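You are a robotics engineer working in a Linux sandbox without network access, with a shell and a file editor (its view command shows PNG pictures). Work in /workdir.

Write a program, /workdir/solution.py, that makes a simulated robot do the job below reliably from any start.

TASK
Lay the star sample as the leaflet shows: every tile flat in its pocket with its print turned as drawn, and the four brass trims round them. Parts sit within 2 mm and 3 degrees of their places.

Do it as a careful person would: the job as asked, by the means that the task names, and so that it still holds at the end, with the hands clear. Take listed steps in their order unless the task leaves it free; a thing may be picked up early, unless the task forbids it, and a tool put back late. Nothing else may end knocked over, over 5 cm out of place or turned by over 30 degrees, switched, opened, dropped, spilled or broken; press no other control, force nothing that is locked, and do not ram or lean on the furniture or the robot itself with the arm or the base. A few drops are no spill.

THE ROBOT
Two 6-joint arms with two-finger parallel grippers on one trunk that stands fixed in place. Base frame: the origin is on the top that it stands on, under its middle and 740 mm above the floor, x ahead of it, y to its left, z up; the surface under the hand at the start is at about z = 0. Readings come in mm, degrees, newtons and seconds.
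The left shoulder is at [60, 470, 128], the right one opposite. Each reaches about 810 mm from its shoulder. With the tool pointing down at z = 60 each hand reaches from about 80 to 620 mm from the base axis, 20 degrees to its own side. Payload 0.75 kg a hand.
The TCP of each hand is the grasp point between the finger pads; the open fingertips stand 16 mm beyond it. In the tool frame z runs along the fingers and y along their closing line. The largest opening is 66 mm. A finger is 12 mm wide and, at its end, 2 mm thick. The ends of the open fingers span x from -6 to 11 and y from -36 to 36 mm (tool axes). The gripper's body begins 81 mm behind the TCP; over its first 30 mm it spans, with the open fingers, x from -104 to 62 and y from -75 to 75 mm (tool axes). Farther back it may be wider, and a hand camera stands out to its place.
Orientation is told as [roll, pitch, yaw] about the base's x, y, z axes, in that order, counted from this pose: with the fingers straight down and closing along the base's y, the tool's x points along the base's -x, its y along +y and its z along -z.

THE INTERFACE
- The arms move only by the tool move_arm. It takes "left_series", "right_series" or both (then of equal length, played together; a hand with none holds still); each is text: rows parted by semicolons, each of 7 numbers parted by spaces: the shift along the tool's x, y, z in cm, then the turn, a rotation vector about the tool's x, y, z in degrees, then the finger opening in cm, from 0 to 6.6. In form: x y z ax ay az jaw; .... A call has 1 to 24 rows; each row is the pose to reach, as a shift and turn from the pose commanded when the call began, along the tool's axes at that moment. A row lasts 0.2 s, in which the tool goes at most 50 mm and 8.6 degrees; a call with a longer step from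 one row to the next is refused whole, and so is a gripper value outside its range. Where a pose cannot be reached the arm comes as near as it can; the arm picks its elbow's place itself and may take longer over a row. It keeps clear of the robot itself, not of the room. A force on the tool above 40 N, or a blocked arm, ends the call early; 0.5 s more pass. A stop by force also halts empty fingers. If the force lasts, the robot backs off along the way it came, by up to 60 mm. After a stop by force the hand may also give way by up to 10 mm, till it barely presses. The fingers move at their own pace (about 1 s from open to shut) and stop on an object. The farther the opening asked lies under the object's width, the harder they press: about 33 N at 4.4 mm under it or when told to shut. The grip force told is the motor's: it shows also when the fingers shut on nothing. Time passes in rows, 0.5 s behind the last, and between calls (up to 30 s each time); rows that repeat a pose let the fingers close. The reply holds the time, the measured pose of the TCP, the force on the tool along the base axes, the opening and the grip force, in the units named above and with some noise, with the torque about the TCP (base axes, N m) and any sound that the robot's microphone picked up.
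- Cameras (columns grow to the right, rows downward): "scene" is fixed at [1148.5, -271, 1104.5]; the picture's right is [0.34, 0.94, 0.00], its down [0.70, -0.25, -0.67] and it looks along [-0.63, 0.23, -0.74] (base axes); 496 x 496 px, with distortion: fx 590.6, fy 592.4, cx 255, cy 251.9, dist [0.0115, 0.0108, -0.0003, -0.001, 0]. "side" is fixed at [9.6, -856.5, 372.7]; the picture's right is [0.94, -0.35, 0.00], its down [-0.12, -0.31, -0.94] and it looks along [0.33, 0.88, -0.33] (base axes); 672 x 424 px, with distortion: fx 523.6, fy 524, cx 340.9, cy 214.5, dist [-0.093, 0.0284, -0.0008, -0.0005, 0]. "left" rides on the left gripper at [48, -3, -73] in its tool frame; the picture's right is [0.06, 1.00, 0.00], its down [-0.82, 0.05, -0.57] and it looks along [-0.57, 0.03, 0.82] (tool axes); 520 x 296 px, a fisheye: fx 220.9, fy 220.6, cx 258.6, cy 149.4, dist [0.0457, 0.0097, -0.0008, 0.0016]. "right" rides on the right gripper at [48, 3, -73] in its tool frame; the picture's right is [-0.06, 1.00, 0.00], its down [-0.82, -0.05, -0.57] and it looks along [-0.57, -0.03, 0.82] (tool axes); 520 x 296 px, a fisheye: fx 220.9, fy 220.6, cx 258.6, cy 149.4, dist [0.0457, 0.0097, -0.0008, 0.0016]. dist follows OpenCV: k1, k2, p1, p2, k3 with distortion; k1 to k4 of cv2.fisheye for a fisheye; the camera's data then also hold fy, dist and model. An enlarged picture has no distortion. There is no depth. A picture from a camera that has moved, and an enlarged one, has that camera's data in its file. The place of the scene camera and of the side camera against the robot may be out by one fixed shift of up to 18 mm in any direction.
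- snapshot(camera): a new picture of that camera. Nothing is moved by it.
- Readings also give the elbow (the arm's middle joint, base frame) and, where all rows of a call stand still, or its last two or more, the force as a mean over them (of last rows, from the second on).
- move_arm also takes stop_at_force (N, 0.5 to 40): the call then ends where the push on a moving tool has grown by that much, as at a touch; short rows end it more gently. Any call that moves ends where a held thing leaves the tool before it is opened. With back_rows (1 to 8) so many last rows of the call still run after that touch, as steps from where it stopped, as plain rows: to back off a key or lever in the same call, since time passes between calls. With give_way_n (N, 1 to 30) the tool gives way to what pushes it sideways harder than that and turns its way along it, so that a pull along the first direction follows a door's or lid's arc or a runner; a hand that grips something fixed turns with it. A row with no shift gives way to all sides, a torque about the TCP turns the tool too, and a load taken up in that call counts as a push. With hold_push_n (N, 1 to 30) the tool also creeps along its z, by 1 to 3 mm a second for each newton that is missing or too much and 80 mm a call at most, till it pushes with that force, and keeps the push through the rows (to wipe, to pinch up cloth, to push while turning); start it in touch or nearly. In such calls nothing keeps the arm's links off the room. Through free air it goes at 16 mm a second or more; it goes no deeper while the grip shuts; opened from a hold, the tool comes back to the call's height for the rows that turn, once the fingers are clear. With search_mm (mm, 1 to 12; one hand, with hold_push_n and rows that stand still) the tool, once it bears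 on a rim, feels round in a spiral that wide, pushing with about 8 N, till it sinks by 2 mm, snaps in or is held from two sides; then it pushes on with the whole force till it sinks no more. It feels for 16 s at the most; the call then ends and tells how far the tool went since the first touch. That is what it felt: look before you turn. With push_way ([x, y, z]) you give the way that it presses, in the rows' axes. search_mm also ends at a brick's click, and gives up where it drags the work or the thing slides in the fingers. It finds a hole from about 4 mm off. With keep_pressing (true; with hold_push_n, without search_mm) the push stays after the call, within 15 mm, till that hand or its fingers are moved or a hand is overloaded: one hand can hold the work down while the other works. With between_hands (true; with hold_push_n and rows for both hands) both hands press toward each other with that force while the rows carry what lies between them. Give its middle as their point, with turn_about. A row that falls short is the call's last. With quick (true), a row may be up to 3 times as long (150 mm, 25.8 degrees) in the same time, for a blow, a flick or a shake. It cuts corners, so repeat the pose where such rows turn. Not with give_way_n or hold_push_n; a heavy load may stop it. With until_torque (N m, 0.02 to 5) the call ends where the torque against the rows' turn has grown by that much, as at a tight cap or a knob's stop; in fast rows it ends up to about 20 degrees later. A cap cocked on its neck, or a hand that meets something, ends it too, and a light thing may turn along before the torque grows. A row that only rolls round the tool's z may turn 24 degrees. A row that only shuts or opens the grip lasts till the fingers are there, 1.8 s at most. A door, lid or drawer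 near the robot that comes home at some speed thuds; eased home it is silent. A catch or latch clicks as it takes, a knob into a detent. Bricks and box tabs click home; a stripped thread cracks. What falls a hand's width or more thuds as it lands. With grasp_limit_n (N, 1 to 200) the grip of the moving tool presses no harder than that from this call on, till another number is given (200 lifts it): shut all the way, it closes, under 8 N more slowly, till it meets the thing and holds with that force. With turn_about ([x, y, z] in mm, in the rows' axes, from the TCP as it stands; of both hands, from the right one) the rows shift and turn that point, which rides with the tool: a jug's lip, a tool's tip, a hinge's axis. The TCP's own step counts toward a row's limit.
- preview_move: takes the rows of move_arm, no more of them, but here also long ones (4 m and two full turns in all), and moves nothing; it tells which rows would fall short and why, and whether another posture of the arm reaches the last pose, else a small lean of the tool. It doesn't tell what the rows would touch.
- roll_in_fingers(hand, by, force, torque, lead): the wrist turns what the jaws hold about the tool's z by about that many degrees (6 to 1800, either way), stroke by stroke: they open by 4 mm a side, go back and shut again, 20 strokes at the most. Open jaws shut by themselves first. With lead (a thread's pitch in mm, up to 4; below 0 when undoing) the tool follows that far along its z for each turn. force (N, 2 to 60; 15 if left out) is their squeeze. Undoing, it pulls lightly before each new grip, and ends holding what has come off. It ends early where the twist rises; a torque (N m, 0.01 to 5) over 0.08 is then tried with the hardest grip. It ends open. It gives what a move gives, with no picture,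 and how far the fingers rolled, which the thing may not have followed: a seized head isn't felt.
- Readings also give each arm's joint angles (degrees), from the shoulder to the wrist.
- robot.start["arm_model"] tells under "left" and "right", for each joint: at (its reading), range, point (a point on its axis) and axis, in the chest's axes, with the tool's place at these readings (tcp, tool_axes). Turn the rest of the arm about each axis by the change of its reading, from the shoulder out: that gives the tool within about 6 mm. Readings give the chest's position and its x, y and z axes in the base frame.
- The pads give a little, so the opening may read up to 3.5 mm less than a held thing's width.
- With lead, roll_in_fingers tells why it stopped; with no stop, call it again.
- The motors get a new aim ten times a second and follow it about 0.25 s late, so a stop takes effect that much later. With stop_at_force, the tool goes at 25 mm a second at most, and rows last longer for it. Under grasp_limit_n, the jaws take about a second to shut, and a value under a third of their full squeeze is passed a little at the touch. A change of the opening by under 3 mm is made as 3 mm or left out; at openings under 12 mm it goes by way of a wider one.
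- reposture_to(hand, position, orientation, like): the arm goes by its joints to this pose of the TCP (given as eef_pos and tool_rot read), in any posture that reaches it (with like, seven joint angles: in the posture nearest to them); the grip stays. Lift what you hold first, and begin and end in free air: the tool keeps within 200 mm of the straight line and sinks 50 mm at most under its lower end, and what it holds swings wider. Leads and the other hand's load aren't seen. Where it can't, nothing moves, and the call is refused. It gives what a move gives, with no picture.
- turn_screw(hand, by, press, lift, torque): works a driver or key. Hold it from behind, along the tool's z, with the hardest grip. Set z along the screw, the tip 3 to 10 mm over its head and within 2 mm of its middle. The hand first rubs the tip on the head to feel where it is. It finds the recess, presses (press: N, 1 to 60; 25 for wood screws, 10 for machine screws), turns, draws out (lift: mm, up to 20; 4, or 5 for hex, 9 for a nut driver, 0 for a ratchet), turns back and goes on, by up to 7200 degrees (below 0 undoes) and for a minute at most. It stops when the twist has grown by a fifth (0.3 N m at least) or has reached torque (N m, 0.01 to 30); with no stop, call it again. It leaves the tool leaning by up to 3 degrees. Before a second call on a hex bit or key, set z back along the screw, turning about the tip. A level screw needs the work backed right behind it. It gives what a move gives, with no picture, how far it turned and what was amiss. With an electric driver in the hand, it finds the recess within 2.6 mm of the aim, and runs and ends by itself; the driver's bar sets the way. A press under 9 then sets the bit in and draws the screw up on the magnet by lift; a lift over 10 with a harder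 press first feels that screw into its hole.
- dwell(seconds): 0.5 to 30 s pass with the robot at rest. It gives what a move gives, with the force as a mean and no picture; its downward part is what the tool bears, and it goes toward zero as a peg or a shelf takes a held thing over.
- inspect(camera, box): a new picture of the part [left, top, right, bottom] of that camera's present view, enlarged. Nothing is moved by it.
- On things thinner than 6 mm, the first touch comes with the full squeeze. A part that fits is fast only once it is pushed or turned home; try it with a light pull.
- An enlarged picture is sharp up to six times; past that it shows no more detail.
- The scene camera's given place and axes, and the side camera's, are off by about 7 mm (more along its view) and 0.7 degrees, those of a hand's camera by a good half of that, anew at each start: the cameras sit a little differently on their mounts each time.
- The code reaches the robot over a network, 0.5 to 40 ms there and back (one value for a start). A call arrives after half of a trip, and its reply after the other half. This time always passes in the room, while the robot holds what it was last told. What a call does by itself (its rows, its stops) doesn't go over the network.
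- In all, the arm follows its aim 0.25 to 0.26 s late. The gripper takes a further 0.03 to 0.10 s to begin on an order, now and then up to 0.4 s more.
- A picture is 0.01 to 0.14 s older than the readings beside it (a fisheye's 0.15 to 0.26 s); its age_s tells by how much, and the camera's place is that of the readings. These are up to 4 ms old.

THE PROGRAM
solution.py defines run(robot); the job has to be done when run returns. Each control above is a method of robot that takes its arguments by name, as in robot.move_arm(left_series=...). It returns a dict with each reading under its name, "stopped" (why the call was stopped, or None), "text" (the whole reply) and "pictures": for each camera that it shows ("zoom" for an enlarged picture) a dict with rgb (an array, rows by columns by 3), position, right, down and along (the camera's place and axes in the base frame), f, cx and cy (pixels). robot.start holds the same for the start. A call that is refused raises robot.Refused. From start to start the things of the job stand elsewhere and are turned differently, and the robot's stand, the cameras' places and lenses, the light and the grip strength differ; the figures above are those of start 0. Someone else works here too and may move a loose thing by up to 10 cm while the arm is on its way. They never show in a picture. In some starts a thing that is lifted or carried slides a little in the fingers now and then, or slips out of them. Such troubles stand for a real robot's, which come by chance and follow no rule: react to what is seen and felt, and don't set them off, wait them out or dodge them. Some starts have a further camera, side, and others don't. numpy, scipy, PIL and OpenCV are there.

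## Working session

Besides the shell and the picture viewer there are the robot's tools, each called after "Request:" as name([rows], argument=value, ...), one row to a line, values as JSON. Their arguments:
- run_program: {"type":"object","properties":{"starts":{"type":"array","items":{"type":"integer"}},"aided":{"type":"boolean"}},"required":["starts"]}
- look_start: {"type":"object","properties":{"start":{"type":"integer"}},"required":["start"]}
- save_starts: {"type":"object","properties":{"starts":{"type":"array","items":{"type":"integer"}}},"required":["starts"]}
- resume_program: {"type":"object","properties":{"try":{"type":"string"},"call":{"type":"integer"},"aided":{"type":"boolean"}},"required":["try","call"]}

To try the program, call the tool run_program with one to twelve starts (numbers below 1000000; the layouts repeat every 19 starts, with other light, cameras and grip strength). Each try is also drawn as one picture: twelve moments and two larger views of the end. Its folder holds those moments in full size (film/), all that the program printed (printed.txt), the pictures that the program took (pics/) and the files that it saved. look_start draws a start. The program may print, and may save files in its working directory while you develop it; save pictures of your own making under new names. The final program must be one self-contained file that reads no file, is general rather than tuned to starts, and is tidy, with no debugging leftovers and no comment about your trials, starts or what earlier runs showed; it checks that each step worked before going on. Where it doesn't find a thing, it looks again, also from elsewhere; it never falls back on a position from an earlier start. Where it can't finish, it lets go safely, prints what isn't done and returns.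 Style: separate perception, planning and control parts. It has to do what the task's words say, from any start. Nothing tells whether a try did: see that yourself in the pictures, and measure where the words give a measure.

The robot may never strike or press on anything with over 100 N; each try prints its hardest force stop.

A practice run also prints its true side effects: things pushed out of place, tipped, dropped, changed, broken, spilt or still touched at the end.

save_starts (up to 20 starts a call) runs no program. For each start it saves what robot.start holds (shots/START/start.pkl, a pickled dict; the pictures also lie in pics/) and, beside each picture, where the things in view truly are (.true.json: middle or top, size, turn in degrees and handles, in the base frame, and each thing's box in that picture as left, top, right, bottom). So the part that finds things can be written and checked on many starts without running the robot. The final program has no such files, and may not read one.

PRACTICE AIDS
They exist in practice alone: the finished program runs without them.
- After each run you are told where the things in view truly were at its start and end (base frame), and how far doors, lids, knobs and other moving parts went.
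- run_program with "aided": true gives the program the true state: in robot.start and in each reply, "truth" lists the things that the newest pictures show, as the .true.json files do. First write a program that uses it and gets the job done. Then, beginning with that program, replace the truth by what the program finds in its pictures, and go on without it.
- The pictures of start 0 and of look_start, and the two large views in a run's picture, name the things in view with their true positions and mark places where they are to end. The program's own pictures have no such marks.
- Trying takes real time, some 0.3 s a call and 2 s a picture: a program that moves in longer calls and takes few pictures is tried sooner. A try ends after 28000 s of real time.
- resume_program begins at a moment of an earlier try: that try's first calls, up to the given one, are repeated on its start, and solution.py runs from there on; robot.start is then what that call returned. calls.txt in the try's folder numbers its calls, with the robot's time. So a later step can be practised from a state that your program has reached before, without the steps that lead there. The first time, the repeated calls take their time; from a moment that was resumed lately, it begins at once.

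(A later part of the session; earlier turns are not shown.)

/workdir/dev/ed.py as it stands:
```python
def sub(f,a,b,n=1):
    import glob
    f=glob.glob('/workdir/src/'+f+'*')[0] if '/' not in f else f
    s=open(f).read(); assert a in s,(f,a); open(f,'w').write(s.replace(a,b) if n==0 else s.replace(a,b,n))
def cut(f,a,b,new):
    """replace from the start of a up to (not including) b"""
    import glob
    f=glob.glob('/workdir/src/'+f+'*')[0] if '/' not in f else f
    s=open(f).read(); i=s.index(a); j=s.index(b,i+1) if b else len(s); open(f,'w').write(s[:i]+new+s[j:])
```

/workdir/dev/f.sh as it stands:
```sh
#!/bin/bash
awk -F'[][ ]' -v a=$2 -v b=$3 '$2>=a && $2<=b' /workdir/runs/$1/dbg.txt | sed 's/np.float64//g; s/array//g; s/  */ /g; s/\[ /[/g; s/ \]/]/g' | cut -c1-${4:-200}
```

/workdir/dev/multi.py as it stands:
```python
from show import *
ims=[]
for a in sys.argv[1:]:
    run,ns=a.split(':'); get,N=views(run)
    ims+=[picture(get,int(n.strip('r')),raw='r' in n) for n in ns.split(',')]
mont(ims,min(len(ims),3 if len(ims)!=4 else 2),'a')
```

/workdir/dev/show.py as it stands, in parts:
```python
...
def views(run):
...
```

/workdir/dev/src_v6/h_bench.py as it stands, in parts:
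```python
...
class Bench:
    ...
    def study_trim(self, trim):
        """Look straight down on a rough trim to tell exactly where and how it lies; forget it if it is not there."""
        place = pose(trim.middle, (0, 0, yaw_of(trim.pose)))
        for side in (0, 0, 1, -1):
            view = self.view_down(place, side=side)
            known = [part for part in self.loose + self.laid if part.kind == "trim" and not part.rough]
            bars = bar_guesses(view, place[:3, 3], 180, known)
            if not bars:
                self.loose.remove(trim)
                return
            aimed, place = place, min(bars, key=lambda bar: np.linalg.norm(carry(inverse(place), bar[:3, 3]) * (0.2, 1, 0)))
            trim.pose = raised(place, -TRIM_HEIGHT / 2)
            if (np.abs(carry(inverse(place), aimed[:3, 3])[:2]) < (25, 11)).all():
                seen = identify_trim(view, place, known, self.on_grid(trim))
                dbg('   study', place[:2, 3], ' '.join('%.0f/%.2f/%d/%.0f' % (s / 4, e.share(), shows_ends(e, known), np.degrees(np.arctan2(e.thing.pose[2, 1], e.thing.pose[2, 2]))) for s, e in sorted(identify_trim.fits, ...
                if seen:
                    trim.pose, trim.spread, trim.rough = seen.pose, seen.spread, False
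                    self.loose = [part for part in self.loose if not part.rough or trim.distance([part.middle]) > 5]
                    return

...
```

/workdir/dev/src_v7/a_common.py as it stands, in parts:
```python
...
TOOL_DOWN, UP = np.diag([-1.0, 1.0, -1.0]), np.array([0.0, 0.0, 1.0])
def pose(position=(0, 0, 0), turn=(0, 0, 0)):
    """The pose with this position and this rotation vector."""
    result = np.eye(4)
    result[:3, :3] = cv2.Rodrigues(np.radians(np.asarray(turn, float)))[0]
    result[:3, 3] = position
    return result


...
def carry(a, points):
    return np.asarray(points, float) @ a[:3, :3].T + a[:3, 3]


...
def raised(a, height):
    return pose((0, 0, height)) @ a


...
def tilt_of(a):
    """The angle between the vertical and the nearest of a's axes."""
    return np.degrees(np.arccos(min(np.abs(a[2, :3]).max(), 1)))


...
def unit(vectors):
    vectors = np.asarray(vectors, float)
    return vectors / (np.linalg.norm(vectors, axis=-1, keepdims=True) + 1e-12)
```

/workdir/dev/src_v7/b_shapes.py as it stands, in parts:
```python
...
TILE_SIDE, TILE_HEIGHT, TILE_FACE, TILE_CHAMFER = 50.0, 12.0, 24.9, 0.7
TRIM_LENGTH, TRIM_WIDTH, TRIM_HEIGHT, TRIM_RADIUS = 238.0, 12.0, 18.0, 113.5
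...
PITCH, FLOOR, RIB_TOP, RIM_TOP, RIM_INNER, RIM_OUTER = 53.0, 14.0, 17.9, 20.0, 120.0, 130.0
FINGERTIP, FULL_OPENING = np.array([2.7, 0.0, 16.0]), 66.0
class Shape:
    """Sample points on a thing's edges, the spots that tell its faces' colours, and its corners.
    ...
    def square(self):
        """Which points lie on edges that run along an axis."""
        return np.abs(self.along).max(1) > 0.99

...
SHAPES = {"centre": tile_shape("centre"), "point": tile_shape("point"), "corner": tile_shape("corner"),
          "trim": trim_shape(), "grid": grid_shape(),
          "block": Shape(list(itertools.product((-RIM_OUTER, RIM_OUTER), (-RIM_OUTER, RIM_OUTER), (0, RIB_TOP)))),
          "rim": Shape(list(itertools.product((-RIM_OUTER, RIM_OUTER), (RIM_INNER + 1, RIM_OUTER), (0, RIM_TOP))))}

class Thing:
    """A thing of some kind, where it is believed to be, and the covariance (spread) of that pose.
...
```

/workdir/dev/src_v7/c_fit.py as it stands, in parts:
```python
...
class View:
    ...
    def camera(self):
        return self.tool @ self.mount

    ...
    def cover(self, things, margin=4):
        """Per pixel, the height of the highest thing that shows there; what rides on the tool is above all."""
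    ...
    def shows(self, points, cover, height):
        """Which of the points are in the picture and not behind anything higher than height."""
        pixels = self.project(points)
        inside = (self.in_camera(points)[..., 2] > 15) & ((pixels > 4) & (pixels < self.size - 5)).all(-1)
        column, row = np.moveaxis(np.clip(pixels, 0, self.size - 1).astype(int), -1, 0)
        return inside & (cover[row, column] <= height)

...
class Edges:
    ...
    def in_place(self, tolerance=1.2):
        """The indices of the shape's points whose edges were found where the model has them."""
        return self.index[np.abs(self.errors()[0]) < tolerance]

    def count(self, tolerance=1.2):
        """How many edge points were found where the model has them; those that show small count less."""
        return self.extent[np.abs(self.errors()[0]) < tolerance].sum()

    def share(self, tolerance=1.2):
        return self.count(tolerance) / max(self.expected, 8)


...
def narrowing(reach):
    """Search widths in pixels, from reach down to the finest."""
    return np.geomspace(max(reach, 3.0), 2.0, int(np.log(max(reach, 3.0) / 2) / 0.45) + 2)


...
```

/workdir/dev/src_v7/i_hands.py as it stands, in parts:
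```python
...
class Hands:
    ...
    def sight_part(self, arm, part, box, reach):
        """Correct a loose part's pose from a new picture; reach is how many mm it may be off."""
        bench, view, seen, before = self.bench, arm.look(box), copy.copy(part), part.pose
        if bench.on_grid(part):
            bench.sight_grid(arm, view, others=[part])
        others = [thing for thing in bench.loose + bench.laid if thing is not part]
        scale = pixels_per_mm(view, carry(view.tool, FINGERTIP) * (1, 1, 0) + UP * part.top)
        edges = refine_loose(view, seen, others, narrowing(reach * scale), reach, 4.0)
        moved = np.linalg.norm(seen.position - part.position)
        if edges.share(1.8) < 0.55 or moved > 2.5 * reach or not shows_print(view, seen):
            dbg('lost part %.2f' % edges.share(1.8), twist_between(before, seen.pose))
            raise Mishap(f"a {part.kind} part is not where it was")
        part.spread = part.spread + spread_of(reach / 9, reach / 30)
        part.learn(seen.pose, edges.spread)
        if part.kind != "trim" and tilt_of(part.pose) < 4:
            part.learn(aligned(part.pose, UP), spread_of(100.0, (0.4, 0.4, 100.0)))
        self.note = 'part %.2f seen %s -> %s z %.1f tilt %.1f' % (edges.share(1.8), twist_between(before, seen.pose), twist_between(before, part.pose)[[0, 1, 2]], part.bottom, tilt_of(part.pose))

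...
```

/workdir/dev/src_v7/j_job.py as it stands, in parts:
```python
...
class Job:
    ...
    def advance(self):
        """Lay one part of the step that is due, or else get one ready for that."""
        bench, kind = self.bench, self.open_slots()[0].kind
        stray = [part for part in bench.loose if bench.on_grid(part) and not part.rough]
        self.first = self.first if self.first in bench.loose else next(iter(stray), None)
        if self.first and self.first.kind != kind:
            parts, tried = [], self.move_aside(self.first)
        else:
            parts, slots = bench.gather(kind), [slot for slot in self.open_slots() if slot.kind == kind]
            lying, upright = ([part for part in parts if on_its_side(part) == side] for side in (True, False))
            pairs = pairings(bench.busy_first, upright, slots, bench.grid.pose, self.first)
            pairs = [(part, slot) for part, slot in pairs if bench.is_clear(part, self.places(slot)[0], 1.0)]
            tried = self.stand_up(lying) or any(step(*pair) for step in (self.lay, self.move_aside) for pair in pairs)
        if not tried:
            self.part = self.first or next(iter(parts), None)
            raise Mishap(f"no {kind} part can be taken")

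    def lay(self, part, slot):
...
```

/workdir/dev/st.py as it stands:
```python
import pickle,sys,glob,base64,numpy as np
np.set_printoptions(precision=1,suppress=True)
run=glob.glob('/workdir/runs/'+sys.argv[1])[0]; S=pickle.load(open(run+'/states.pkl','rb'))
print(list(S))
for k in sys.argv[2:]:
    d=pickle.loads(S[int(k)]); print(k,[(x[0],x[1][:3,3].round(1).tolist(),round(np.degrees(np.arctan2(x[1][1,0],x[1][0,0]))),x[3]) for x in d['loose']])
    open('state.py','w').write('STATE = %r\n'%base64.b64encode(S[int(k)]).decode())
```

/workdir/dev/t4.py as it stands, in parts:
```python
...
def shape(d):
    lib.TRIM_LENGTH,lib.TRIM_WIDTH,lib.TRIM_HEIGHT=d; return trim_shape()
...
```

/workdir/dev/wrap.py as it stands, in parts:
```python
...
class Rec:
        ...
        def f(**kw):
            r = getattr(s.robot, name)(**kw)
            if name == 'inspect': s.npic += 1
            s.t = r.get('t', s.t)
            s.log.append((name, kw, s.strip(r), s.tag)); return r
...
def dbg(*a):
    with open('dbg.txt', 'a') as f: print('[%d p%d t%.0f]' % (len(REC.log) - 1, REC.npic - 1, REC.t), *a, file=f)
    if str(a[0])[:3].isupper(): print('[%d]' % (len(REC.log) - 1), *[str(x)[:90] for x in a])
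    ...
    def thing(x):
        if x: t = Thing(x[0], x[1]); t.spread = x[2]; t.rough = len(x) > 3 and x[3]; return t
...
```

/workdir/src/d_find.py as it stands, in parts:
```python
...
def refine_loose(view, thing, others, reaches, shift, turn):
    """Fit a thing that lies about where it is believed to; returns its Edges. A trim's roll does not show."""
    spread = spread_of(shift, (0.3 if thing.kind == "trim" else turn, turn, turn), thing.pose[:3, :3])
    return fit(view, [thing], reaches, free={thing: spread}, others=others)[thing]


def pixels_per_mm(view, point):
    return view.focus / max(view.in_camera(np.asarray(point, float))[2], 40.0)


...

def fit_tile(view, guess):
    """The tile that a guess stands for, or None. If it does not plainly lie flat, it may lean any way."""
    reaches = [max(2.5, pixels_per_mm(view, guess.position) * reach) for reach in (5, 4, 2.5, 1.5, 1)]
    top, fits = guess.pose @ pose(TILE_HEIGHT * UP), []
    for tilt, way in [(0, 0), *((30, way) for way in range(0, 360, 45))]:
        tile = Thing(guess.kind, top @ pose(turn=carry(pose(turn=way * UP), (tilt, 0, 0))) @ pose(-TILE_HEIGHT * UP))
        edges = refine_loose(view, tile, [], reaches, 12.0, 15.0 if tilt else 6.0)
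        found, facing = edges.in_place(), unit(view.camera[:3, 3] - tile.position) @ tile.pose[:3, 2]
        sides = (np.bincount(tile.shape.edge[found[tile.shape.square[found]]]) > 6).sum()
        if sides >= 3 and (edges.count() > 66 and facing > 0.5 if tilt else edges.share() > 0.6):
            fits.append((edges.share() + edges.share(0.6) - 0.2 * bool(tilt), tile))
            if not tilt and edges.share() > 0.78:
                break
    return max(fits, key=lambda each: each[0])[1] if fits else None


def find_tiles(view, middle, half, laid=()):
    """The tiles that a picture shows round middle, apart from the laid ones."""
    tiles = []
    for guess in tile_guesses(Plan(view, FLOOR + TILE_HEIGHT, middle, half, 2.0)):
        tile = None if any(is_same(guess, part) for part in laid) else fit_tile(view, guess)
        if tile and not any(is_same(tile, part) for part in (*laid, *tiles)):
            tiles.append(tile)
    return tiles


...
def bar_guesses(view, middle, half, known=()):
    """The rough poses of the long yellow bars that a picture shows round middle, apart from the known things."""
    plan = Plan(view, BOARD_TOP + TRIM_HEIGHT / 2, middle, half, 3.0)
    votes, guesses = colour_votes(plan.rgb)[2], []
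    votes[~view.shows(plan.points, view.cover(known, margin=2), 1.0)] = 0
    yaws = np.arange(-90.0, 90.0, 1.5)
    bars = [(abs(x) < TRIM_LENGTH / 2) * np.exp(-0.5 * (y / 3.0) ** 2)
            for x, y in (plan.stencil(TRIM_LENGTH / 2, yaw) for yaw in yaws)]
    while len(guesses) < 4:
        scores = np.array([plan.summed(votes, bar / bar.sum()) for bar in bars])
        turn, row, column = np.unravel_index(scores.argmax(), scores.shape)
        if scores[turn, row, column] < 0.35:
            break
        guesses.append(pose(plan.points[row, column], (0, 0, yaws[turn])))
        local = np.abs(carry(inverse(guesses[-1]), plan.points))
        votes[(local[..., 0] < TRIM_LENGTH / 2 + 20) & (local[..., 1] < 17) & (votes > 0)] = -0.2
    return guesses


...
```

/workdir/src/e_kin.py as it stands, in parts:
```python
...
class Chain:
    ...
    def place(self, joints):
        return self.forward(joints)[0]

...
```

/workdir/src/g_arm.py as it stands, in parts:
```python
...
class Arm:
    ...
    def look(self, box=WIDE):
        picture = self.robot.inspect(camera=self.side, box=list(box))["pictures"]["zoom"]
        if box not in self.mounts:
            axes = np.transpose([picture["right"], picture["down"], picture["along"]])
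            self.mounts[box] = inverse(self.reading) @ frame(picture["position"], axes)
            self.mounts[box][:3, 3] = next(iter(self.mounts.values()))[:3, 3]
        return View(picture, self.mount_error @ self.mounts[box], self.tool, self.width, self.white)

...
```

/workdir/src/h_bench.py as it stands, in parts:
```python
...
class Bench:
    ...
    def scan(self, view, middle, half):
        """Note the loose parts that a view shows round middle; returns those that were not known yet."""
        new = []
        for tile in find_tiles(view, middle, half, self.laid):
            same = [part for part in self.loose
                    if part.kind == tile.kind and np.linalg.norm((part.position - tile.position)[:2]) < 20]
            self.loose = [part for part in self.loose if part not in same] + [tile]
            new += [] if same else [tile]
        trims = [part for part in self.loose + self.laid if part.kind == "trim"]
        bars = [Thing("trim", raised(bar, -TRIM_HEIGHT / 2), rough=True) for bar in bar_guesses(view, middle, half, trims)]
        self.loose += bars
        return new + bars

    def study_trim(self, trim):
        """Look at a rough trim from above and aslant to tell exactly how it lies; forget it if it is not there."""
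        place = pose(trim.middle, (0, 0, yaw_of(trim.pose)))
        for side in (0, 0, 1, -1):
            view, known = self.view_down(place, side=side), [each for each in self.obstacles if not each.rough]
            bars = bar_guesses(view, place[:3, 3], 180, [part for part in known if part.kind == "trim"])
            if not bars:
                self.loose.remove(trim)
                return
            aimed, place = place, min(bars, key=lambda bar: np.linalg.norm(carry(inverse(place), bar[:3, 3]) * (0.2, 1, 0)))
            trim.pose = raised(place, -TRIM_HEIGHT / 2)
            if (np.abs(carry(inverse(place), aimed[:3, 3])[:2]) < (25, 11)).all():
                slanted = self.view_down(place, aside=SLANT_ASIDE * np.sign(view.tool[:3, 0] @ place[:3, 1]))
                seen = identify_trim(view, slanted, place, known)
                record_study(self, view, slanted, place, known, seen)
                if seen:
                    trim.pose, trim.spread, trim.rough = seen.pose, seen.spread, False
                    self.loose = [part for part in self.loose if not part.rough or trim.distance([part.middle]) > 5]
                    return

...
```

View /workdir/view/a.png

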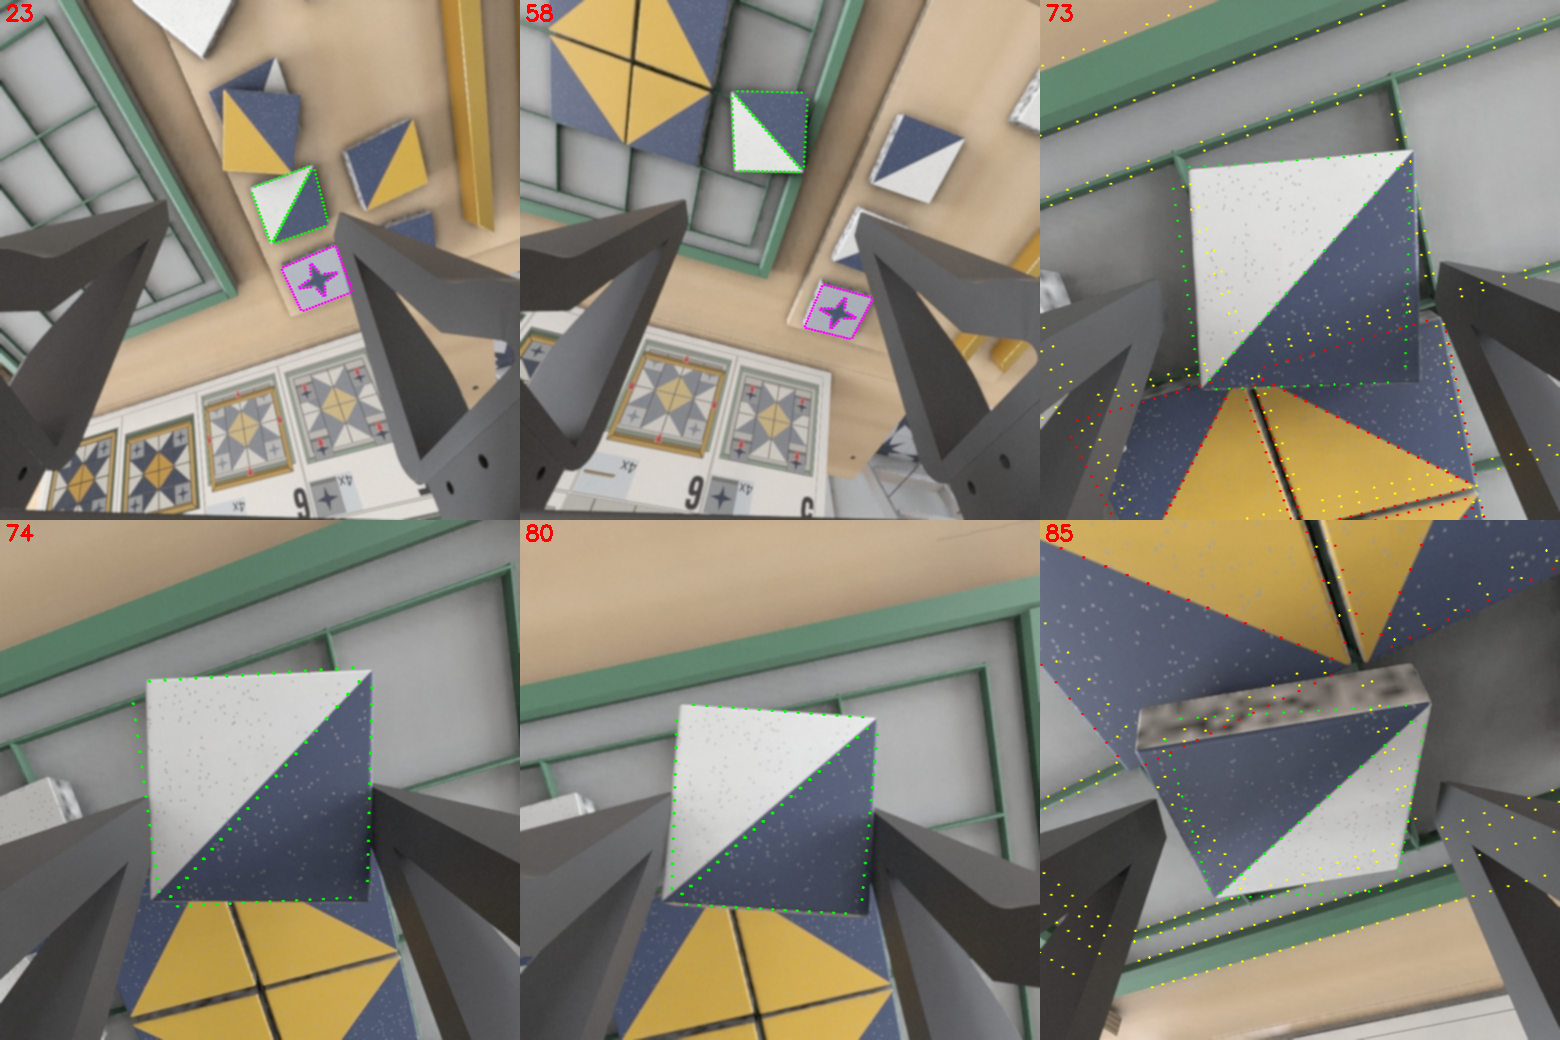

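```bash
cd /workdir/dev; ./f.sh 029_start46 193 207 210; ./f.sh 029_start46 246 255 210; python3 st.py 029_start46 156 310; grep -A18 "at its end\|at the end" ../runs/029_start46/printed.txt | head -5; ls ../runs/029_start46
```

```text
[193 p68 t315] FOUND ('point', ([382.46, -15.96, 20.52]), -14, 0)
[193 p68 t315] right the point tile of step 3 at (80, -27) mm from the grid's middle from [382.43 -15.93 14.52] yaw 180 lean 18 gap 7.0 shift 0 slot yaw -180
[196 p69 t326] above part 0.83 seen [-1.03 0.17 4.06 -0.42 0.5 1.] -> [-0.91 0.19 3.67] z 18.2 tilt 0.0
[198 p70 t328] miss [0.68 -0.11 -12.13 -0.06 -0.05 0.31] part 0.70 seen [-0.32 0.71 0.54 -0.35 0.3 0.05] -> [-0.17 0.58 0.65] z 18.8 tilt 0.0
[200 p71 t330] miss [-0.08 -1.59 -1.92 0.65 -0.08 -0.04] part 0.69 seen [-0.45 0.49 0.46 -0.66 0.28 -0.09] -> [-0.31 0.43 0.35] z 19.2 tilt 0.0
[202 p72 t332] miss [-0.07 1.96 -1.19 1.07 -0.08 -0.53] part 0.68 seen [-0.11 0.24 0.3 -0.42 0.22 0.11] -> [-0.05 0.24 0.18] z 19.3 tilt 0.0
[204 p73 t333] miss [-1.75 -0.33 -0.11 0.61 0.72 -0.3] part 0.64 seen [-0.05 0.03 0.29 -0.23 0.16 -0.06] -> [-0.03 0.06 0.12] z 19.5 tilt 0.0
[205 p73 t334] gripped 49.4 [1.73 0. 24.76] [0.33 0.5 0.49 0.4 0.36 0.6] [-1.5 -2.4 -0.3]
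[207 p74 t336] held 0.36753232037239364
[207 p74 t336] MISHAP the part cannot be made out in the fingers
[246 p81 t414] FOUND ('point', ([384.23, -16.66, 22.]), -18, 0)
[246 p81 t414] right the point tile of step 3 at (-80, -26) mm from the grid's middle from [384.18 -16.64 16.] yaw 0 lean -10 gap 7.0 shift 0 slot yaw 90
[248 p82 t420] above part 0.66 seen [1.95 -0.43 0.26 0.18 0.52 -1.89] -> [2.19 -0.46 0.05] z 16.0 tilt 0.0
[250 p83 t422] miss [2.02 -0.45 -10. 0.42 -0.44 -0.66] part 0.58 seen [0.78 -0.46 0.03 0.16 0.76 -0.59] -> [0.51 -0.31 0.59] z 16.6 tilt 0.0
[252 p84 t424] miss [0.47 -0.9 -1.84 -0.24 0.18 -0.45] part 0.56 seen [0.34 -0.4 0.06 -0.06 0.38 -0.43] -> [0.27 -0.27 0.22] z 16.8 tilt 0.1
[254 p85 t425] lost part 0.54 [0.15 -0.19 -0.16 -0.04 0.33 -0.28]
[254 p85 t425] MISHAP a point part is not where it was
[31, 49, 69, 92, 118, 138, 156, 174, 193, 218, 246, 259, 288, 310, 334, 341, 346, 351, 356, 363, 369, 381, 385, 406, 413, 417, 428, 438, 447, 463, 479, 493, 509, 532, 552]
156 [('point', [234.3, 291.4, 12.2], -91, False), ('trim', [345.0, 349.0, 12.0], 0, True), ('trim', [342.0, 400.0, 12.0], -2, True), ('point', [230.3, -191.6, 16.0], -1, False), ('point', [300.6, -270.0, 16.1], 179, False), ('point', [301.9, -192.4, 15.2], 88, False), ('point', [445.4, -272.2, 14.1], 2, False), ('corner', [373.7, -193.3, 15.2], -3, False), ('corner', [445.1, -194.5, 15.5], 1, False), ('corner', [372.4, -271.0, 15.7], -4, False), ('trim', [336.0, -333.0, 12.0], -2, True), ('trim', [417.0, -381.0, 12.0], 2, True), ('point', [376.5, 211.5, 14.6], 176, False), ('point', [307.7, 211.3, 13.1], 0, False), ('point', [323.7, 101.6, 21.1], -73, False), ('corner', [450.9, 209.2, 13.3], 1, False), ('trim', [241.9, 22.1, 12.0], -9, True)]
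310 [('trim', [345.0, 349.0, 12.0], 0, True), ('trim', [342.0, 400.0, 12.0], -2, True), ('point', [300.6, -270.0, 16.1], 179, False), ('corner', [372.4, -271.0, 15.7], -4, False), ('trim', [336.0, -333.0, 12.0], -2, True), ('trim', [417.0, -381.0, 12.0], 2, True), ('corner', [450.9, 209.2, 13.3], 1, False), ('trim', [241.9, 22.1, 12.0], -9, True), ('point', [322.8, 100.5, 23.5], -73, False), ('point', [375.8, 68.6, 16.2], -85, False), ('point', [379.0, 210.5, 13.4], 176, False), ('point', [307.6, 209.7, 16.0], 0, False), ('corner', [444.6, -193.9, 12.9], 1, False), ('corner', [373.1, -192.6, 13.0], -3, False), ('point', [229.2, -190.5, 13.4], -1, False), ('point', [290.8, -83.6, 19.9], 71, False)]
calls.txt
dbg.txt
film
film.png
fits.pkl
log.pkl
pics
printed.txt
solution.py
states.pkl
```

```bash
cd /workdir/dev; cat > e13.py <<'E'
from ed import *
cut('d_','def fit_tile','def find_tiles','''def tipped(tile, tilt):
    """Copies of a tile, tipped by that angle about the middle of its top, in eight directions."""
    turns = [pose(turn=carry(pose(turn=way * UP), (tilt, 0, 0))) for way in range(0, 360, 45)]
    return [Thing(tile.kind, tile.pose @ pose(TILE_HEIGHT * UP) @ turn @ pose(-TILE_HEIGHT * UP)) for turn in turns]


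def agreement(edges):
    return edges.share() + edges.share(0.6)


def fit_tile(view, guess):
    """The tile that a guess stands for, or None. If it does not plainly lie flat, it may lean any way."""
    reaches, fits = [max(2.5, pixels_per_mm(view, guess.position) * reach) for reach in (5, 4, 2.5, 1.5, 1)], []
    for tile in (guess, *tipped(guess, 30)):
        leans = tile is not guess
        edges = refine_loose(view, tile, [], reaches, 12.0, 15.0 if leans else 6.0)
        found, facing = edges.in_place(), unit(view.camera[:3, 3] - tile.position) @ tile.pose[:3, 2]
        sides = (np.bincount(tile.shape.edge[found[tile.shape.square[found]]]) > 6).sum()
        if sides >= 3 and (edges.count() > 66 and facing > 0.5 if leans else edges.share() > 0.6):
            fits.append((agreement(edges) - 0.2 * leans, tile))
            if not leans and edges.share() > 0.78:
                break
    return max(fits, key=lambda each: each[0])[1] if fits else None


def track(view, part, others, reach):
    """The Edges of a copy of a part, fitted within reach mm; a tile that matches poorly may be tipped a little."""
    reaches = narrowing(reach * pixels_per_mm(view, carry(view.tool, FINGERTIP) * (1, 1, 0) + UP * part.top))
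    edges = refine_loose(view, copy.copy(part), others, reaches, reach, 4.0)
    if part.kind == "trim" or edges.share() > 0.78:
        return edges
    best = max((refine_loose(view, tile, others, reaches, reach, 8.0) for tile in tipped(part, 10)), key=agreement)
    return best if agreement(best) > agreement(edges) + 0.25 else edges


''')
sub('i_','''        bench, view, seen, before = self.bench, arm.look(box), copy.copy(part), part.pose
''','''        bench, view, before = self.bench, arm.look(box), part.pose
''')
sub('i_','''        others = [thing for thing in bench.loose + bench.laid if thing is not part]
        scale = pixels_per_mm(view, carry(view.tool, FINGERTIP) * (1, 1, 0) + UP * part.top)
        edges = refine_loose(view, seen, others, narrowing(reach * scale), reach, 4.0)
        moved = np.linalg.norm(seen.position - part.position)
''','''        edges = track(view, part, [thing for thing in bench.loose + bench.laid if thing is not part], reach)
        seen, moved = edges.thing, np.linalg.norm(edges.thing.middle - part.middle)
''')
E
python3 e13.py; cat > t31.py <<'E'
# tipped tracking on the pictures of takes
from show import *
import re
for run in sorted(r for a in sys.argv[1:] for r in glob.glob('/workdir/runs/'+a)):
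    get,N=views(run); n_all=n_multi=0
    for line in open(run+'/dbg.txt'):
        m=re.match(r'\[\d+ p(\d+) .*(above|miss).* part (\d\.\d\d) seen',line)
        if not m: continue
        n_all+=1
        if float(m.group(3))>0.88: continue
        n=int(m.group(1)); v,f=get(n); kind,P,c,e=f[-1]['things'][0]
        if kind=='trim': continue
        v.tool=f[-1]['tool']; part=Thing(kind,P); reach=7. if m.group(2)=='above' else 3.
        reaches = narrowing(reach * pixels_per_mm(v, carry(v.tool, FINGERTIP) * (1, 1, 0) + UP * part.top))
        e0=refine_loose(v, copy.copy(part), [], reaches, reach, 4.0)
        if e0.share()>0.78: continue
        n_multi+=1
        b=max((refine_loose(v, t, [], reaches, reach, 8.0) for t in tipped(part, 10)), key=agreement)
        if agreement(b)>agreement(e0)+0.12: print(run[-11:],n,m.group(2),kind,'%.2f -> %.2f'%(agreement(e0),agreement(b)),'tilt %.1f -> %.1f'%(tilt_of(P),tilt_of(b.thing.pose)),b.thing.pose[:2,2],b.thing.middle,flush=True)
    print(run[-11:],n_all,n_multi)
E
timeout 570 python3 t31.py 029_start46 '028_*'
```

```text
028_start18 65 miss point 1.29 -> 1.89 tilt 0.5 -> 8.0 [-0.01  0.14] [373.43 180.03  23.22]
028_start18 66 miss point 1.34 -> 1.92 tilt 0.6 -> 8.3 [-0.01  0.14] [373.84 180.13  23.35]
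028_start18 88 2
028_start22 69 1
028_start24 80 0
028_start25 157 miss corner 1.39 -> 1.54 tilt 0.5 -> 2.4 [0.01 0.04] [ 368.06 -144.32   15.71]
028_start25 66 1
028_start26 79 0
028_start28 134 miss corner 1.42 -> 1.64 tilt 1.0 -> 2.8 [-0.05 -0.  ] [ 382.94 -142.91   17.64]
028_start28 67 3
028_start29 82 0
028_start30 81 0
028_start31 68 0Traceback (most recent call last):
  File "/workdir/dev/t31.py", line 6, in <module>
    for line in open(run+'/dbg.txt'):
                ~~~~^^^^^^^^^^^^^^^^
FileNotFoundError: [Errno 2] No such file or directory: '/workdir/runs/028_start36/dbg.txt'
```

```bash
cd /workdir/dev; sed -i "s#    get,N=views(run); n_all#    if not os.path.exists(run+'/dbg.txt'): continue\n    get,N=views(run); n_all#" t31.py; timeout 570 python3 t31.py '029_*' '028_start39' '028_start40' '027_*'; cat t18.out; python3 multi.py 028_start18:65,66,67
```

```text
027_start19 70 1
027_start23 86 4
027_start27 129 miss corner 1.40 -> 1.57 tilt 0.0 -> 0.8 [-0.    0.01] [450.24 208.88  18.13]
027_start27 66 1
027_start33 72 2
027_start34 65 0
027_start35 66 0
028_start39 62 3
028_start40 74 1
029_start41 43 miss centre 1.49 -> 1.73 tilt 1.7 -> 4.6 [-0.   -0.08] [357.14 169.06  26.9 ]
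029_start41 44 miss centre 1.43 -> 1.70 tilt 1.1 -> 4.6 [-0.   -0.08] [356.97 169.02  27.09]
029_start41 45 miss centre 1.38 -> 1.70 tilt 0.9 -> 4.7 [-0.   -0.08] [357.   168.93  27.07]
029_start41 46 miss centre 1.43 -> 1.68 tilt 1.0 -> 4.6 [-0.01 -0.08] [356.83 168.79  26.76]
029_start41 47 miss centre 1.33 -> 1.73 tilt 0.4 -> 4.6 [-0.   -0.08] [356.99 169.02  27.16]
029_start41 48 miss centre 1.33 -> 1.71 tilt 0.4 -> 4.6 [-0.01 -0.08] [356.87 168.87  26.93]
029_start41 49 miss centre 1.34 -> 1.71 tilt 0.4 -> 4.9 [-0.02 -0.08] [356.92 168.96  26.98]
029_start41 43 7
029_start42 69 miss point 1.06 -> 1.64 tilt 0.4 -> 7.7 [ 0.   -0.13] [ 240.51 -192.48   22.84]
029_start42 70 miss point 1.04 -> 1.61 tilt 0.5 -> 8.0 [-0.02 -0.14] [ 241.64 -193.51   21.31]
029_start42 98 2
029_start43 18 0
029_start44 33 0
029_start45 53 above centre 1.31 -> 1.94 tilt 0.3 -> 12.5 [ 0.22 -0.01] [333.21  40.79  27.09]
029_start45 54 miss centre 1.22 -> 1.91 tilt 0.3 -> 13.6 [ 0.24 -0.02] [333.14  40.92  26.89]
029_start45 55 miss centre 1.04 -> 1.56 tilt 0.4 -> 11.7 [0.19 0.06] [333.23  40.84  25.7 ]
029_start45 56 miss centre 1.07 -> 1.50 tilt 0.3 -> 11.6 [0.19 0.06] [333.25  40.85  25.61]
029_start45 77 7
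029_start46 69 above point 1.41 -> 1.79 tilt 0.7 -> 11.8 [ 0.2  -0.04] [380.93 -16.21  25.81]
029_start46 70 miss point 1.16 -> 1.79 tilt 0.5 -> 13.4 [ 0.23 -0.02] [380.85 -16.35  25.13]
029_start46 71 miss point 1.18 -> 1.68 tilt 0.7 -> 13.5 [ 0.23 -0.01] [380.82 -16.47  25.56]
029_start46 72 miss point 1.22 -> 1.70 tilt 0.5 -> 14.5 [ 0.25 -0.  ] [380.84 -16.53  25.88]
029_start46 73 miss point 1.11 -> 1.57 tilt 0.3 -> 12.8 [ 0.22 -0.  ] [380.78 -16.29  25.13]
029_start46 77 miss point 1.29 -> 1.84 tilt 0.1 -> 11.5 [ 0.2  -0.02] [383.04 -16.54  25.45]
029_start46 78 miss point 1.27 -> 1.75 tilt 0.1 -> 10.7 [ 0.19 -0.01] [383.07 -16.56  25.06]
029_start46 79 miss point 1.25 -> 1.74 tilt 0.3 -> 11.0 [ 0.19 -0.01] [383.08 -16.53  25.23]
029_start46 82 above point 1.22 -> 1.71 tilt 1.0 -> 12.2 [0.21 0.04] [384.81 -17.97  24.06]
029_start46 83 miss point 1.03 -> 1.28 tilt 0.8 -> 12.2 [0.19 0.1 ] [386.8  -18.86  21.61]
029_start46 84 miss point 1.00 -> 1.27 tilt 0.4 -> 12.1 [0.2  0.07] [386.39 -18.81  22.85]
029_start46 88 miss point 1.18 -> 1.67 tilt 0.3 -> 11.5 [ 0.2  -0.04] [383.16 -16.76  25.95]
029_start46 89 miss point 1.10 -> 1.55 tilt 0.4 -> 12.0 [ 0.2  -0.03] [383.2  -16.84  25.58]
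029_start46 90 miss point 1.12 -> 1.55 tilt 0.4 -> 11.7 [ 0.2  -0.03] [383.17 -16.81  25.66]
029_start46 124 above point 1.15 -> 1.60 tilt 1.6 -> 11.4 [0.19 0.05] [376.52  69.33  26.49]
029_start46 125 miss point 1.04 -> 1.39 tilt 1.3 -> 14.0 [0.24 0.03] [378.52  66.63  20.31]
029_start46 130 miss point 1.33 -> 1.62 tilt 0.6 -> 11.4 [0.2  0.03] [374.78  69.07  28.24]
029_start46 131 miss point 1.26 -> 1.61 tilt 0.4 -> 11.9 [0.2  0.03] [374.82  68.98  28.67]
029_start46 54 18
029_start47 14 0
029_start48 15 0
029_start49 96 miss point 1.48 -> 1.98 tilt 1.3 -> 7.4 [ 0.   -0.13] [ 282.49 -149.52   22.73]
029_start49 97 miss point 1.49 -> 1.90 tilt 1.2 -> 7.6 [ 0.01 -0.13] [ 282.73 -149.56   22.82]
029_start49 124 miss point 1.50 -> 1.97 tilt 1.2 -> 6.1 [-0.    0.11] [ 319.77 -105.16   24.25]
029_start49 84 3
029_start50 28 0
029_start51 124 3
029_start55 57 miss centre 1.07 -> 1.96 tilt 0.7 -> 10.5 [-0.17 -0.07] [250.44 -14.28  26.  ]
029_start55 58 miss centre 1.10 -> 1.95 tilt 0.5 -> 10.2 [-0.16 -0.07] [250.44 -14.24  25.85]
029_start55 59 miss centre 1.16 -> 1.94 tilt 0.9 -> 10.3 [-0.17 -0.07] [250.44 -14.3   25.96]
029_start55 27 3
```

View /workdir/view/a.png

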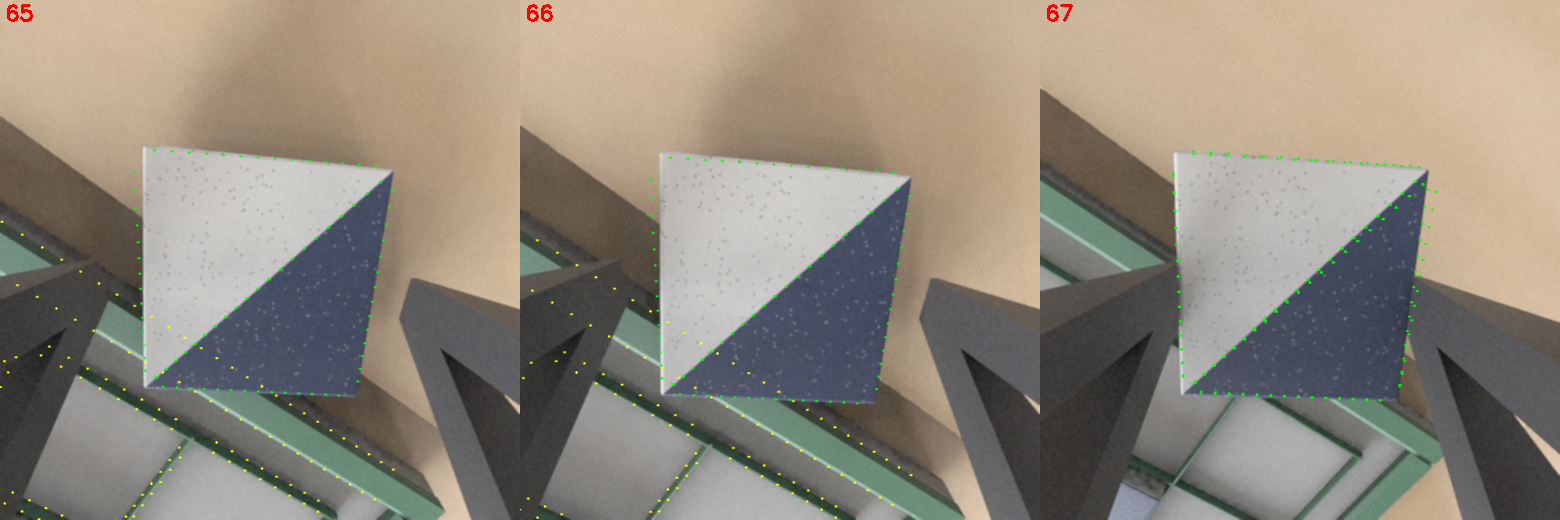

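```bash
cd /workdir/dev; cat > e14.py <<'E'
from ed import *
sub('b_','''          "rim": Shape(list(itertools.product((-RIM_OUTER, RIM_OUTER), (RIM_INNER + 1, RIM_OUTER), (0, RIM_TOP))))}''',
'''          "rim": Shape(list(itertools.product((-RIM_OUTER, RIM_OUTER), (RIM_INNER + 1, RIM_OUTER), (0, RIM_TOP)))),
          "light half": Shape([(x * TILE_FACE, y * TILE_FACE, TILE_HEIGHT) for x, y in ((1, 1), (-1, 1), (1, -1))])}''')
sub('d_','''    """The rough poses of the long yellow bars that a picture shows round middle, apart from the known things."""
''','''    """The rough poses of the long yellow bars round middle, apart from the yellow of the known trims and tiles."""
''')
sub('d_','''    votes[~view.shows(plan.points, view.cover(known, margin=2), 1.0)] = 0
''','''    yellow = [part for part in known if part.kind == "trim"]
    yellow += [Thing(part.kind, part.pose, SHAPES["light half"]) for part in known if part.kind == "centre"]
    votes[~view.shows(plan.points, view.cover(yellow, margin=2), 1.0)] = 0
''')
sub('h_','''        trims = [part for part in self.loose + self.laid if part.kind == "trim"]
        bars = [Thing("trim", raised(bar, -TRIM_HEIGHT / 2), rough=True) for bar in bar_guesses(view, middle, half, trims)]
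''','''        bars = [Thing("trim", raised(bar, -TRIM_HEIGHT / 2), rough=True)
                for bar in bar_guesses(view, middle, half, self.loose + self.laid)]
''')
sub('h_','''bars = bar_guesses(view, place[:3, 3], 180, [part for part in known if part.kind == "trim"])''','''bars = bar_guesses(view, place[:3, 3], 180, known)''')
sub('j_','''            self.part = self.first or next(iter(parts), None)
''','''            self.part = self.first or next(iter(parts), None)
            bench.loose = [part for part in bench.loose if not part.rough]
''')
E
python3 e14.py; for k in 50 51 42; do echo == $k; grep -E "^\[[0-9]+ p[0-9]+ t[0-9]+\] (DROP|MISHAP|FOUND|NOT|COAX|ASIDE|STAND)" ../runs/029_start$k/dbg.txt | grep -v chaos: | sed 's/array//; s/  */ /g; s/ t[0-9]*\]/]/' | cut -c1-110 | head -42 | tail -32; done
```

```text
== 50
[396 p150] MISHAP no point part can be taken
[401 p151] FOUND ('point', ([ 308.11, -191.2 , 18.43]), 89, 1)
[443 p167] MISHAP no point part can be taken
[458 p172] FOUND None
[461 p173] MISHAP no point part can be taken
[466 p174] FOUND ('point', ([233.65, 288.74, 19.79]), -89, 2)
[466 p174] MISHAP no point part can be taken
[471 p175] FOUND ('point', ([230.41, 289.53, 19.16]), -89, 2)
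[471 p175] MISHAP no point part can be taken
[476 p176] FOUND ('point', ([233.84, 288.62, 19.98]), -89, 2)
[476 p176] MISHAP no point part can be taken
[481 p177] FOUND ('point', ([231.08, 288.86, 19.38]), -89, 2)
[481 p177] MISHAP no point part can be taken
[489 p179] FOUND ('point', ([235.66, 290.14, 20.33]), -89, 1)
[489 p179] MISHAP no point part can be taken
[496 p181] FOUND ('point', ([233.26, 287.73, 20.31]), -89, 1)
[496 p181] MISHAP no point part can be taken
[505 p184] FOUND ('point', ([229.7 , 293.19, 17.72]), -90, 1)
[505 p184] MISHAP no point part can be taken
[514 p187] FOUND ('point', ([232.18, 290.11, 19.74]), -90, 1)
[514 p187] MISHAP no point part can be taken
[523 p190] FOUND ('point', ([231.06, 293.54, 18.19]), -89, 1)
[523 p190] MISHAP no point part can be taken
[535 p194] FOUND ('point', ([231.41, 289.4 , 17.69]), -89, 1)
[535 p194] MISHAP no point part can be taken
[547 p198] FOUND ('point', ([231.64, 289.83, 17.5 ]), -89, 1)
[547 p198] MISHAP no point part can be taken
[561 p203] FOUND ('point', ([235.37, 288.33, 19.91]), -89, 1)
[561 p203] MISHAP no point part can be taken
[574 p208] FOUND ('point', ([235.16, 288.19, 20.14]), -89, 1)
[574 p208] MISHAP no point part can be taken
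[588 p213] FOUND ('point', ([232.45, 288.66, 21.02]), -89, 1)
== 51
[519 p199] DROP trim [272.41 178.93 77.12]
[534 p203] FOUND ('trim', ([264.87, 180.03, 28.1 ]), -7, 0)
[583 p225] DROP trim [346.95 366.97 75.07]
[598 p229] FOUND ('trim', ([366.22, 365.5 , 20.9 ]), -8, 0)
[643 p249] DROP trim [198.52 -45.25 78.09]
[664 p256] FOUND ('trim', ([224.33, -76.9 , 32.61]), 33, 0)
[664 p256] STAND UP right [229.2 -84.47 32.61] 180 10 7.0 to [336.38 297.2 12. ]
[679 p262] MISHAP the fingers did not close on the part as they should
[691 p266] FOUND ('trim', ([223.87, -77.3 , 31.82]), 33, 0)
[691 p266] STAND UP right [228.74 -84.87 31.82] 180 10 7.0 to [336.38 297.2 12. ]
[704 p271] MISHAP the fingers did not close on the part as they should
[716 p275] FOUND ('trim', ([225.71, -76.15, 34.08]), 33, 0)
[716 p275] STAND UP right [230.58 -83.71 34.08] 180 10 7.0 to [336.38 297.2 12. ]
[723 p278] MISHAP a trim part is not where it was
[735 p282] FOUND ('trim', ([224.76, -77.01, 33.79]), 33, 0)
[735 p282] STAND UP right [229.63 -84.58 33.79] 180 10 7.0 to [336.38 297.2 12. ]
[738 p283] MISHAP a trim part is not where it was
[749 p287] FOUND ('trim', ([223.92, -76.91, 32.27]), 33, 0)
[749 p287] STAND UP right [228.8 -84.47 32.27] 180 10 7.0 to [336.38 297.2 12. ]
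[762 p292] MISHAP the fingers did not close on the part as they should
[774 p296] FOUND ('trim', ([223.79, -78.13, 31.82]), 32, 0)
[774 p296] STAND UP right [228.56 -85.75 31.82] 180 10 7.0 to [336.38 297.2 12. ]
[789 p302] MISHAP the fingers did not close on the part as they should
[809 p309] FOUND ('trim', ([226.48, -89.97, 29.68]), 17, 0)
[809 p309] STAND UP right [229.1 -98.58 29.68] 180 10 7.0 to [336.38 297.2 12. ]
[818 p313] MISHAP a trim part is not where it was
[830 p317] FOUND ('trim', ([225.85, -89.53, 30.1 ]), 17, 0)
[830 p317] STAND UP right [228.46 -98.15 30.1 ] 180 0 7.0 to [336.38 297.2 12. ]
[835 p319] MISHAP a trim part is not where it was
[846 p323] FOUND ('trim', ([226.39, -89.63, 30.31]), 17, 0)
[846 p323] STAND UP right [228.98 -98.25 30.31] 180 10 7.0 to [336.38 297.2 12. ]
[851 p325] MISHAP a trim part is not where it was
== 42
[253 p88] DROP point [332.02 -11.35 75.71]
[259 p89] FOUND ('point', ([324.32, -13.2 , 32.92]), 15, 1)
[666 p254] MISHAP stopped in row 7 (right hand): the held thing left the tool; the commanded pose is now the m
[694 p263] FOUND ('trim', ([ 337.88, -384.78, 21. ]), -2, 0)
[753 p284] DROP trim [244.8 44.22 75.02]
[767 p288] FOUND ('trim', ([240.33, 36.4 , 37.4 ]), 69, 4)
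[826 p309] DROP trim [ 321.63 -131.22 78.54]
[839 p313] FOUND ('trim', ([ 326. , -133.11, 34.79]), 163, 0)
[994 p374] MISHAP no trim part can be taken
[1018 p382] MISHAP no trim part can be taken
[1041 p390] MISHAP no trim part can be taken
[1066 p398] MISHAP no trim part can be taken
[1090 p406] MISHAP no trim part can be taken
[1114 p414] MISHAP no trim part can be taken
[1137 p422] MISHAP no trim part can be taken
[1162 p430] MISHAP no trim part can be taken
[1186 p438] MISHAP no trim part can be taken
[1221 p451] DROP trim [ 370.52 -319.18 73.13]
[1236 p455] FOUND ('trim', ([ 385.37, -324.8 , 17.92]), -24, 2)
[1247 p459] MISHAP stopped in row 8 (right hand): the held thing left the tool; the commanded pose is now the 
[1268 p466] FOUND ('trim', ([ 386.08, -324.41, 17.87]), -23, 2)
[1281 p471] DROP trim [367.33 -52.6 73.33]
[1295 p475] FOUND ('trim', ([367.9 , -46.48, 40.62]), -88, 0)
[1311 p479] MISHAP a trim part is not where it was
[1339 p492] FOUND ('trim', ([368.82, -58.13, 21. ]), -87, 0)
[1367 p505] MISHAP a trim part is not where it was
[1369 p505] MISHAP a pose is out of reach
[1370 p505] MISHAP a pose is out of reach
[1371 p505] MISHAP a pose is out of reach
[1372 p505] MISHAP a pose is out of reach
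[1373 p505] MISHAP a pose is out of reach
[1374 p505] MISHAP a pose is out of reach
```

```bash
cd /workdir/dev; ./f.sh 029_start51 644 680 260; python3 multi.py 029_start51:r254,r255,257,258,260,262
```

```text
[645 p249 t999] MISHAP chaos: the held thing left the tool
[654 p252 t1018] study [225.46 -74.92] 2923/0.15/0.60/-62/32 2758/0.64/0.14/-90/36 2755/0.59/0.09/-30/32 1965/0.28/0.16/-60/34 1950/0.78/0.26/90/21 1765/0.82/0.27/90/16 None
[662 p255 t1042] study [222.46 -77.92] 3037/0.68/0.19/-90/33 2531/0.64/0.19/90/33 2248/0.42/0.12/0/29 2240/0.49/0.12/-30/30 1962/0.32/0.12/60/30 1843/0.26/0.16/-60/34 (([224.33, -76.9 , 32.61]), (32.8), ([0., -1., 0.]))
[664 p256 t1049] FOUND ('trim', ([224.33, -76.9 , 32.61]), 33, 0)
[664 p256 t1049] STAND UP right [229.2 -84.47 32.61] 180 10 7.0 to [336.38 297.2 12.]
[667 p257 t1062] end part 0.67 seen [1.05 -1.62 -1.24 0.04 -0.07 0.08] -> [1.06 -1.32 -0.02] z 26.2 tilt 0.2
[669 p258 t1065] above part 0.71 seen [0.78 0.02 -0.84 0.51 -0.8 0.27] -> [-0.04 -0.39 -1.42] z 23.3 tilt 0.9
[671 p259 t1067] miss [0.71 -1.29 -14.77 -0.18 1.3 -0.14] part 0.63 seen [0.46 0.24 -0.64 0.96 -1.5 0.08] -> [-0.88 -0.57 -1.32] z 19.3 tilt 2.2
[673 p260 t1069] miss [-0.5 -0.22 -2.22 1.25 -0.21 -0.22] part 0.60 seen [0.22 0.27 -0.47 0.63 -0.99 0.04] -> [-0.34 -0.13 -0.57] z 17.4 tilt 2.8
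[675 p261 t1071] miss [0.56 0.19 -2.86 0.66 -0.65 -0.06] part 0.67 seen [0.01 0.27 -0.25 0.29 -0.46 0.19] -> [-0.04 0.07 -0.29] z 16.8 tilt 3.0
[677 p262 t1073] miss [-1.5 -1.25 -0.02 0.26 -0. 0.1] part 0.59 seen [0.18 -0.03 -0.24 0.25 -0.4 0.1] -> [0.1 -0.05 -0.23] z 16.3 tilt 3.1
[678 p262 t1074] gripped 8.1 [21.69 9. 21.23] [1.31 0.5 0.96 0.4 0.74 0.6] [-0.9 -1.4 -1.8]
[679 p262 t1075] MISHAP the fingers did not close on the part as they should
```

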